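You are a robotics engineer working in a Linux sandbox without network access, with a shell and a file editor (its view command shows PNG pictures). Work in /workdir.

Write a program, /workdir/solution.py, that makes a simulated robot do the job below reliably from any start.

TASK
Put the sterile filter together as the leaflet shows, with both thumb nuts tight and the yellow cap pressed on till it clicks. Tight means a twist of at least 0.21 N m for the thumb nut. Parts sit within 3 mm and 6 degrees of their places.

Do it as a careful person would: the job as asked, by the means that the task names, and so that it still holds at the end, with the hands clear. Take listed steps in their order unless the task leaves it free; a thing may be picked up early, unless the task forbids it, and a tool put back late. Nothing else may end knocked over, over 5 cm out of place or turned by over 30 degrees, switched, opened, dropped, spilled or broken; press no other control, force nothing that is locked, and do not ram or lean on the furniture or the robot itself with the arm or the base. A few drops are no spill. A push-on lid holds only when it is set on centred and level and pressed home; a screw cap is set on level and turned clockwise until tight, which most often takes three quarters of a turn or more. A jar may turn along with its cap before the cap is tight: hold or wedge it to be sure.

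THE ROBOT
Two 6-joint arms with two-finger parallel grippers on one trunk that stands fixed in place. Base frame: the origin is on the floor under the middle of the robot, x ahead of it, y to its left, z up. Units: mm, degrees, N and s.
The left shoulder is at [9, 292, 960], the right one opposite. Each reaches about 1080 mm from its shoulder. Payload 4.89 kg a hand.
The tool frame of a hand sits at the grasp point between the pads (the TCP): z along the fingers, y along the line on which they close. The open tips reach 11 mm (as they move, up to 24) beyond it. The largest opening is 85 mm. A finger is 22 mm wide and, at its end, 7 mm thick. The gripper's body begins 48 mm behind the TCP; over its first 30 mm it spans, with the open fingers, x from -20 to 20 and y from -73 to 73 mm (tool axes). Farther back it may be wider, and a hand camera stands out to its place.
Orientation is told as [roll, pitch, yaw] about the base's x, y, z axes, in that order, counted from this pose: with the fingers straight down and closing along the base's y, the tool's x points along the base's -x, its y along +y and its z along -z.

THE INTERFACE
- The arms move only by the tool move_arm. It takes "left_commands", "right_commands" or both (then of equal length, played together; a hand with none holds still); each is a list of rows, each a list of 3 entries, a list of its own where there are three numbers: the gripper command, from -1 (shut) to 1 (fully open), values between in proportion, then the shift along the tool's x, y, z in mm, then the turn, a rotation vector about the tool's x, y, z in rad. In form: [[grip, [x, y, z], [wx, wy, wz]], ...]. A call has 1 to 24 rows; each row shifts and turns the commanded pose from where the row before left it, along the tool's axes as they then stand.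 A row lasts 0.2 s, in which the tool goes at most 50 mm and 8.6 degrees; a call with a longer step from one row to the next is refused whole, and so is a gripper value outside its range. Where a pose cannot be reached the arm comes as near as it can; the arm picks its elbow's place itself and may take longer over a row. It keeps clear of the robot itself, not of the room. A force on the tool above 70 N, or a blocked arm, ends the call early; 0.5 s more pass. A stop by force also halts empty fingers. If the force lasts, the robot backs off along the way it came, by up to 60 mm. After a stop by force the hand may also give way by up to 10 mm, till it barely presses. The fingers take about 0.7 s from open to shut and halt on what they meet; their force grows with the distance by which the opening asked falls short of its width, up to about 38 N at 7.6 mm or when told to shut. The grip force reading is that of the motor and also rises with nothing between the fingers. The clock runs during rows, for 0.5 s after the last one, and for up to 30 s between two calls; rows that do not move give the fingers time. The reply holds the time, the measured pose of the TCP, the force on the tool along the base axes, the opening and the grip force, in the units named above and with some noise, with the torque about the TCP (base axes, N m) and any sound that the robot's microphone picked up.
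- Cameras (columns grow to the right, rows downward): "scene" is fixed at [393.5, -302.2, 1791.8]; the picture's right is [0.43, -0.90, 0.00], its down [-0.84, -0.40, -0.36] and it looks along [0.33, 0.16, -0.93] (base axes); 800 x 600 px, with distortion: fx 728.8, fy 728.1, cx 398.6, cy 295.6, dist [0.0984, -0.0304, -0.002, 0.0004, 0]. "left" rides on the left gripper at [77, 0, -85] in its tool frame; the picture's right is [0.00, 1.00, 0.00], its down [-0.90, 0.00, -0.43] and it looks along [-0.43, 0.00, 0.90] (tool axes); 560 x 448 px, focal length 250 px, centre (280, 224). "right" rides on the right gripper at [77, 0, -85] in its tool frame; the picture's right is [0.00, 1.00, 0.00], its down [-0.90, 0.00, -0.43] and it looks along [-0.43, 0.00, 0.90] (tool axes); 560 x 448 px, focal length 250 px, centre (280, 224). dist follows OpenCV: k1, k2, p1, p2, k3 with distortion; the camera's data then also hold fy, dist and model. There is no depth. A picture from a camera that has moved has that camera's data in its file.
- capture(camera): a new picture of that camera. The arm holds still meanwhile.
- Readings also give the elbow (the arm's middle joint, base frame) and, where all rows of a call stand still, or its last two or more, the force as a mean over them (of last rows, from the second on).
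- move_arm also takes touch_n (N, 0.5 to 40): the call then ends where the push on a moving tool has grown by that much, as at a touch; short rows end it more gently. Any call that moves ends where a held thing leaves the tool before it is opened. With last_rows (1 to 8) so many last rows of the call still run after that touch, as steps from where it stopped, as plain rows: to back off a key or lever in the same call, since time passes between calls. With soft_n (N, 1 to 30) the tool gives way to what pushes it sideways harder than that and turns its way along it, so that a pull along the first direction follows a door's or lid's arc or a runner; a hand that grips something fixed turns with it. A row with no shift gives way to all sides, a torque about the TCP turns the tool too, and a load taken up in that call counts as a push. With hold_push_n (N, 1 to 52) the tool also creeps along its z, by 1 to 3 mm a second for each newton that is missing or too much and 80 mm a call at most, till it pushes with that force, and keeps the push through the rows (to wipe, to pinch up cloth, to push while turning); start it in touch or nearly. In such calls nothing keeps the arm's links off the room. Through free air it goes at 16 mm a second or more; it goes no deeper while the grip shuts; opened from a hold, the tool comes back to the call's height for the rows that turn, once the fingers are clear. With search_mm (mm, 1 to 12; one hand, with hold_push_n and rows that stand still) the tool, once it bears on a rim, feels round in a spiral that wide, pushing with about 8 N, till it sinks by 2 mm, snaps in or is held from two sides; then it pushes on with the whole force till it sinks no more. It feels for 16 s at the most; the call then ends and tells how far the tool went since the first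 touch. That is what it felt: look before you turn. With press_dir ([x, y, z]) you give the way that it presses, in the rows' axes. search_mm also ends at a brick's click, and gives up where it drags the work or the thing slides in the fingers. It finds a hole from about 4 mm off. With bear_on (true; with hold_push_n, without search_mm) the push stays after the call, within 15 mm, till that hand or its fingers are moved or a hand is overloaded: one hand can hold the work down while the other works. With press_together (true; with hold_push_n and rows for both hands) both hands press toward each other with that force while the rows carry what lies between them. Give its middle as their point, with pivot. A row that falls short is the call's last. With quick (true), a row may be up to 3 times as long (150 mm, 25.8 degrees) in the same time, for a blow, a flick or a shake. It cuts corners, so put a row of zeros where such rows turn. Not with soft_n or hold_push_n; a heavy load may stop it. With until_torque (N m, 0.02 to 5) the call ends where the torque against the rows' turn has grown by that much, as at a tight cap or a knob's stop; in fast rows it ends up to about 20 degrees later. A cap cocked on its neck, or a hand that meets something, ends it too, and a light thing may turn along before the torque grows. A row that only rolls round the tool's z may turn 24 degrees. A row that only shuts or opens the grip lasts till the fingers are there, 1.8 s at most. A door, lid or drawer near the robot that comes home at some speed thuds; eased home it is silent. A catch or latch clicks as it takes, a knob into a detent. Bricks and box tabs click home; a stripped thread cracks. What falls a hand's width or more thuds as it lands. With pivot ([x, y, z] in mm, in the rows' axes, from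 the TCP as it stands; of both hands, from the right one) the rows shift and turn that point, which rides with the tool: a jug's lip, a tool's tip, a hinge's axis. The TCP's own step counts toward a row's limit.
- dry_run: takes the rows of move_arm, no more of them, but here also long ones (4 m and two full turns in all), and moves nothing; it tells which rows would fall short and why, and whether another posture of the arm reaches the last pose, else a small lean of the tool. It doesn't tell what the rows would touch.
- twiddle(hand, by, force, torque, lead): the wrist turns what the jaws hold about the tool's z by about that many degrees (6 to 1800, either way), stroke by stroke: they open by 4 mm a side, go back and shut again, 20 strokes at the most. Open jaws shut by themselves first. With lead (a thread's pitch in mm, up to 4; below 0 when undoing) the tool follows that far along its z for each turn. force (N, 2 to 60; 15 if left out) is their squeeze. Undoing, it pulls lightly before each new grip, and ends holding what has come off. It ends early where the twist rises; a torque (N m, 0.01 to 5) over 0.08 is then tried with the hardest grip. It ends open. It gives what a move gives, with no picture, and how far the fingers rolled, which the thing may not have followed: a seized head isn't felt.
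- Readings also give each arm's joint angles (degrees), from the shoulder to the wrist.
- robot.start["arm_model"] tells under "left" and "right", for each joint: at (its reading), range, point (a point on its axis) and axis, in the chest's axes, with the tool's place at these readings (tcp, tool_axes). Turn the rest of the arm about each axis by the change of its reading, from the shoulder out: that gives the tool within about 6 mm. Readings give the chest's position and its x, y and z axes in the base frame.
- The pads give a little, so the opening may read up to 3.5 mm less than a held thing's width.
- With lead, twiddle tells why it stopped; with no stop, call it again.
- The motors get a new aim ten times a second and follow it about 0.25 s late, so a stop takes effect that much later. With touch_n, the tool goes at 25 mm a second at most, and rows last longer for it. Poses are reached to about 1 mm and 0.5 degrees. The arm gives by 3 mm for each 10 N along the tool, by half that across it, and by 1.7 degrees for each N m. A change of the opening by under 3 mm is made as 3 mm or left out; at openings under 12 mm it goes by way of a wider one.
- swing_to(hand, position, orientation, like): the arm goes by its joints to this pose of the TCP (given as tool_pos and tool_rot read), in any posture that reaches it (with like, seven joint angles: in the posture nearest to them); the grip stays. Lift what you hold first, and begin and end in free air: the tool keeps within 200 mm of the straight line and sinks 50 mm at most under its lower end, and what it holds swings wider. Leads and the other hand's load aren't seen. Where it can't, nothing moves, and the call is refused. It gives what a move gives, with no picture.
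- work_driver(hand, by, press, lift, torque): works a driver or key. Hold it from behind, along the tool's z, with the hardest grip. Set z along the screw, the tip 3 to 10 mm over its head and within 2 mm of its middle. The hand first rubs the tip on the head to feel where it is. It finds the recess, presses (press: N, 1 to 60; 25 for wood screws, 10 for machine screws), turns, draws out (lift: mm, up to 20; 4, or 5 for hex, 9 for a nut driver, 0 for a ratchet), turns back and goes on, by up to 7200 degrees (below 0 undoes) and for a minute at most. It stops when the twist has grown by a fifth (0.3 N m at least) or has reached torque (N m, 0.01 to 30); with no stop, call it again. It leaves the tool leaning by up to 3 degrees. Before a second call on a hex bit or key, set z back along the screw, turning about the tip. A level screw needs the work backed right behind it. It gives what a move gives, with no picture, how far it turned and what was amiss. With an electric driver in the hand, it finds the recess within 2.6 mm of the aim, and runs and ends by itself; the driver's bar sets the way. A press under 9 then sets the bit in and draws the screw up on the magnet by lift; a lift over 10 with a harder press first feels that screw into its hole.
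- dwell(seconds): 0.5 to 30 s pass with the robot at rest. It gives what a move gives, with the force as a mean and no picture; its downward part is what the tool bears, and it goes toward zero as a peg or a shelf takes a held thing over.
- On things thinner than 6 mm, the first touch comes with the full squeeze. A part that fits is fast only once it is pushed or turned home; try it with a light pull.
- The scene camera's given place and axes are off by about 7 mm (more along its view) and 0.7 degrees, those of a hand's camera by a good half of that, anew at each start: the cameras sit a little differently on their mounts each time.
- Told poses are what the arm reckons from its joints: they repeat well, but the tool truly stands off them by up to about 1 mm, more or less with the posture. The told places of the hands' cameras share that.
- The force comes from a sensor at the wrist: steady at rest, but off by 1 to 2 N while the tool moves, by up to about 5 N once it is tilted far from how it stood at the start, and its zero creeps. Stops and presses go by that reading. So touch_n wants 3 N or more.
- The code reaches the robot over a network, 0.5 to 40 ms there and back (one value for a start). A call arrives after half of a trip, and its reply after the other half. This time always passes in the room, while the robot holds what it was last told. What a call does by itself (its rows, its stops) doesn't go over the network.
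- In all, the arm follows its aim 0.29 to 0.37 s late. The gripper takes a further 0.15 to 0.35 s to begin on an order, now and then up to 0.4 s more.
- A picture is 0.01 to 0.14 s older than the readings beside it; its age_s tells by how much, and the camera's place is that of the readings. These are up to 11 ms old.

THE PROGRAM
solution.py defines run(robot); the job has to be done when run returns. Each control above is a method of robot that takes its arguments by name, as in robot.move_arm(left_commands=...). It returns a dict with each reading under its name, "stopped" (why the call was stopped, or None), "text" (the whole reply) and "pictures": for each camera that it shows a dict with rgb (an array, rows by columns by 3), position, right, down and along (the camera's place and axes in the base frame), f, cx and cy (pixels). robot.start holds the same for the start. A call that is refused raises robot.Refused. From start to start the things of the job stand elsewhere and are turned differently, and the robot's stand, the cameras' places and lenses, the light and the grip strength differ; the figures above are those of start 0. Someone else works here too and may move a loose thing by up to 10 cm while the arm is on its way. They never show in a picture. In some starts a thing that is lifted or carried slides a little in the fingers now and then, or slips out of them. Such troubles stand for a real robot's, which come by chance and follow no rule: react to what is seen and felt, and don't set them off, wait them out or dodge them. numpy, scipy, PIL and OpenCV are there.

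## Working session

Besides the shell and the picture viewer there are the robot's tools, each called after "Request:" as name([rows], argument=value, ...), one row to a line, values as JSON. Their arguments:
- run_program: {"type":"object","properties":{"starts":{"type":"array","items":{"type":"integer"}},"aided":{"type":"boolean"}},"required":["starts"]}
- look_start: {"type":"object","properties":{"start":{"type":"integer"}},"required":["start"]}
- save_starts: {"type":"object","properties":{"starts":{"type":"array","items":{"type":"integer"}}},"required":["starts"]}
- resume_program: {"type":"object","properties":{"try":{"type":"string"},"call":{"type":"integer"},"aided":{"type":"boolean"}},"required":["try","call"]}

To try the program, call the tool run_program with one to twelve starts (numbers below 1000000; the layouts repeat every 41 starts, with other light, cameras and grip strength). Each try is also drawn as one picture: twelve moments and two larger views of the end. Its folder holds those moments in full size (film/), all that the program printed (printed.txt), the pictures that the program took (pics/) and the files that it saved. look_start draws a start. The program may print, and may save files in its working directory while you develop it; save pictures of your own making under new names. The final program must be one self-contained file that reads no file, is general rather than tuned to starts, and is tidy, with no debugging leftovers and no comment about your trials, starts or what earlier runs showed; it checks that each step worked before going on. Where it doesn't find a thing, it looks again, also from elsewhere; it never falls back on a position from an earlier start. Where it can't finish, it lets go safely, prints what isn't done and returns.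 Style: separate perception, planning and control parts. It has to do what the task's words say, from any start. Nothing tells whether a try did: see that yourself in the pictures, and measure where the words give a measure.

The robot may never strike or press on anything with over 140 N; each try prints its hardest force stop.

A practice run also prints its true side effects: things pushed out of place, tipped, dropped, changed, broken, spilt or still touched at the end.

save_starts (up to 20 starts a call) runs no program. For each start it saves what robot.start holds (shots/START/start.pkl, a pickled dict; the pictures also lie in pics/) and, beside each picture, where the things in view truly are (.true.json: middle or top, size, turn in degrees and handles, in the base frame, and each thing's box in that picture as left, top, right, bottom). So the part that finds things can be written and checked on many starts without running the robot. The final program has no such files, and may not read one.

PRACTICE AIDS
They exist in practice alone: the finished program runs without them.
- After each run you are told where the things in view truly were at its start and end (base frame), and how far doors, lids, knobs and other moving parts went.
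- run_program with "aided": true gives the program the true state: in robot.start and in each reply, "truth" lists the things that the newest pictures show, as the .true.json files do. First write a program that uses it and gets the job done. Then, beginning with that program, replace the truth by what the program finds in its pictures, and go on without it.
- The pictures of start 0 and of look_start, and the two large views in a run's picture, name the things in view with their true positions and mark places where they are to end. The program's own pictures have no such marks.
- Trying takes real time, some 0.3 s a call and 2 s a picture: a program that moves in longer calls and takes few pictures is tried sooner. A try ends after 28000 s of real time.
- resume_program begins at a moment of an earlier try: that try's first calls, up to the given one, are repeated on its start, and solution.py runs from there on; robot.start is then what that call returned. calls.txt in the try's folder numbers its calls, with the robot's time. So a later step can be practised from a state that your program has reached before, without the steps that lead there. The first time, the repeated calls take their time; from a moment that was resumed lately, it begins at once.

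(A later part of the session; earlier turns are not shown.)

View /workdir/tmp/end054.png

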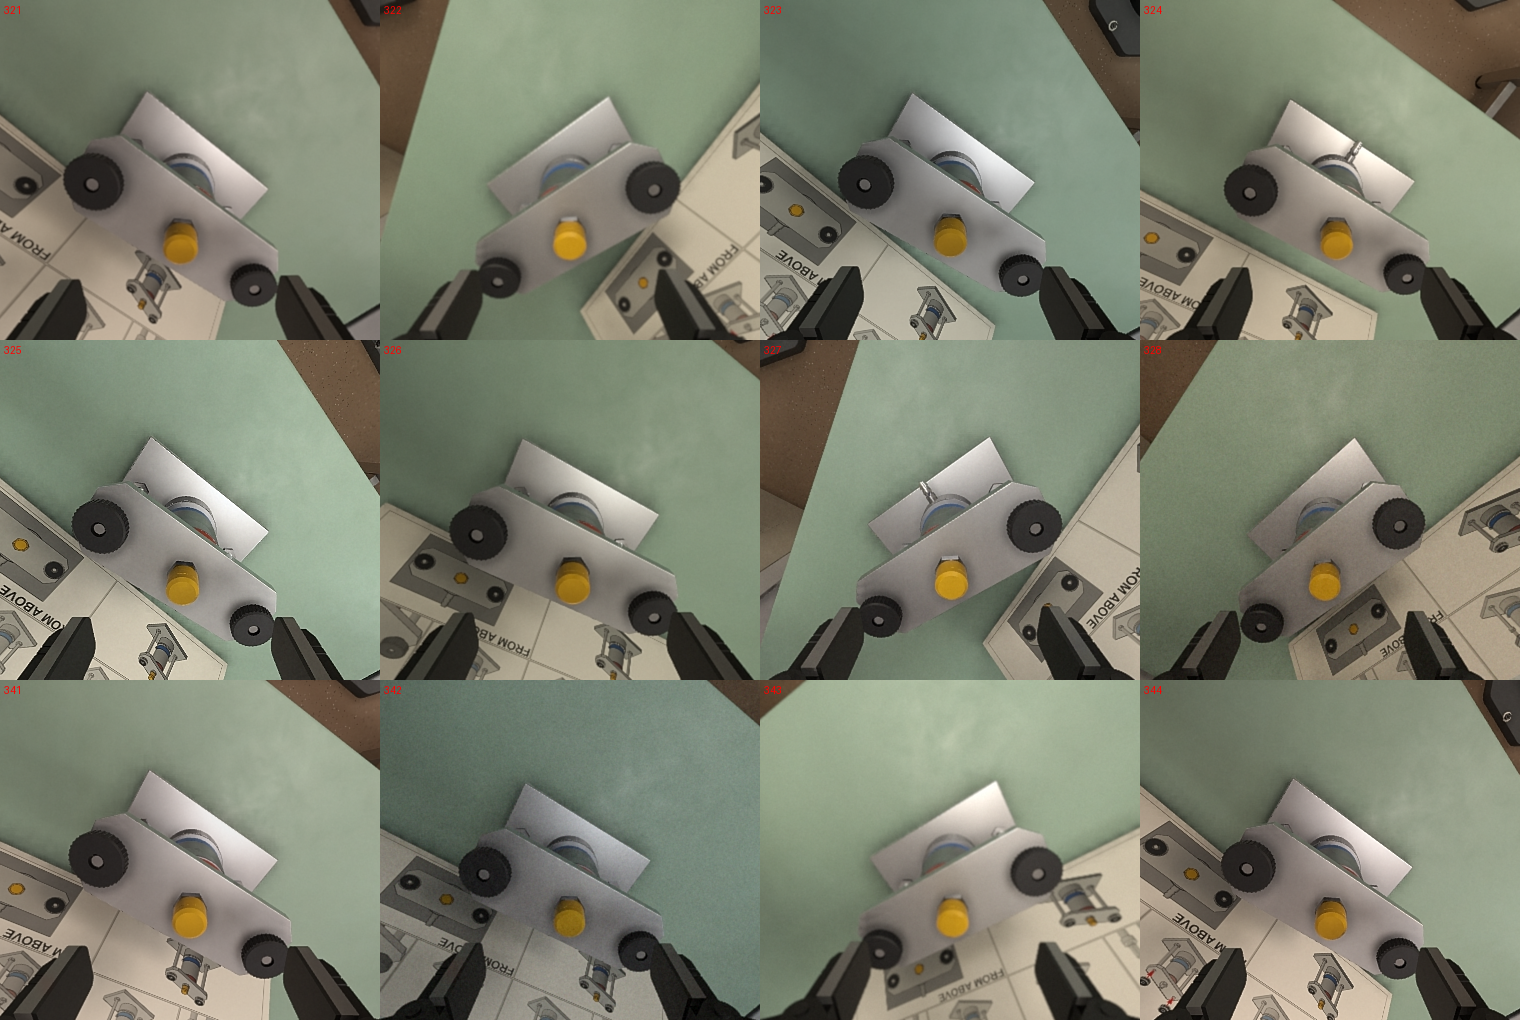

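View /workdir/tmp/a.png

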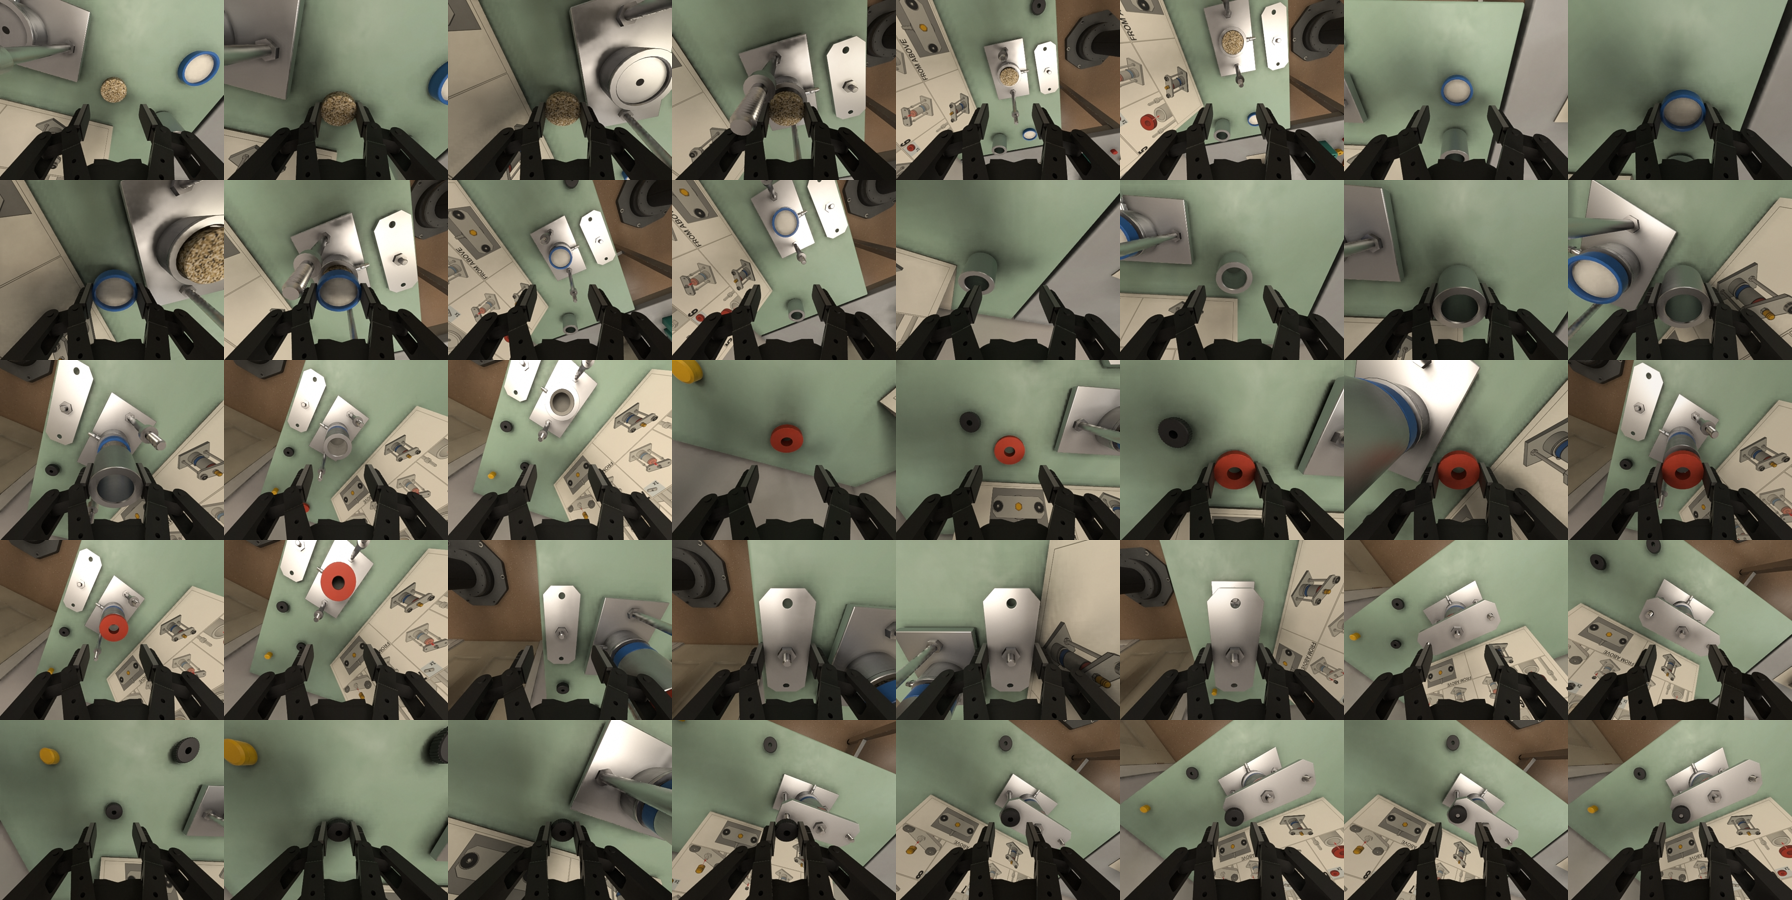

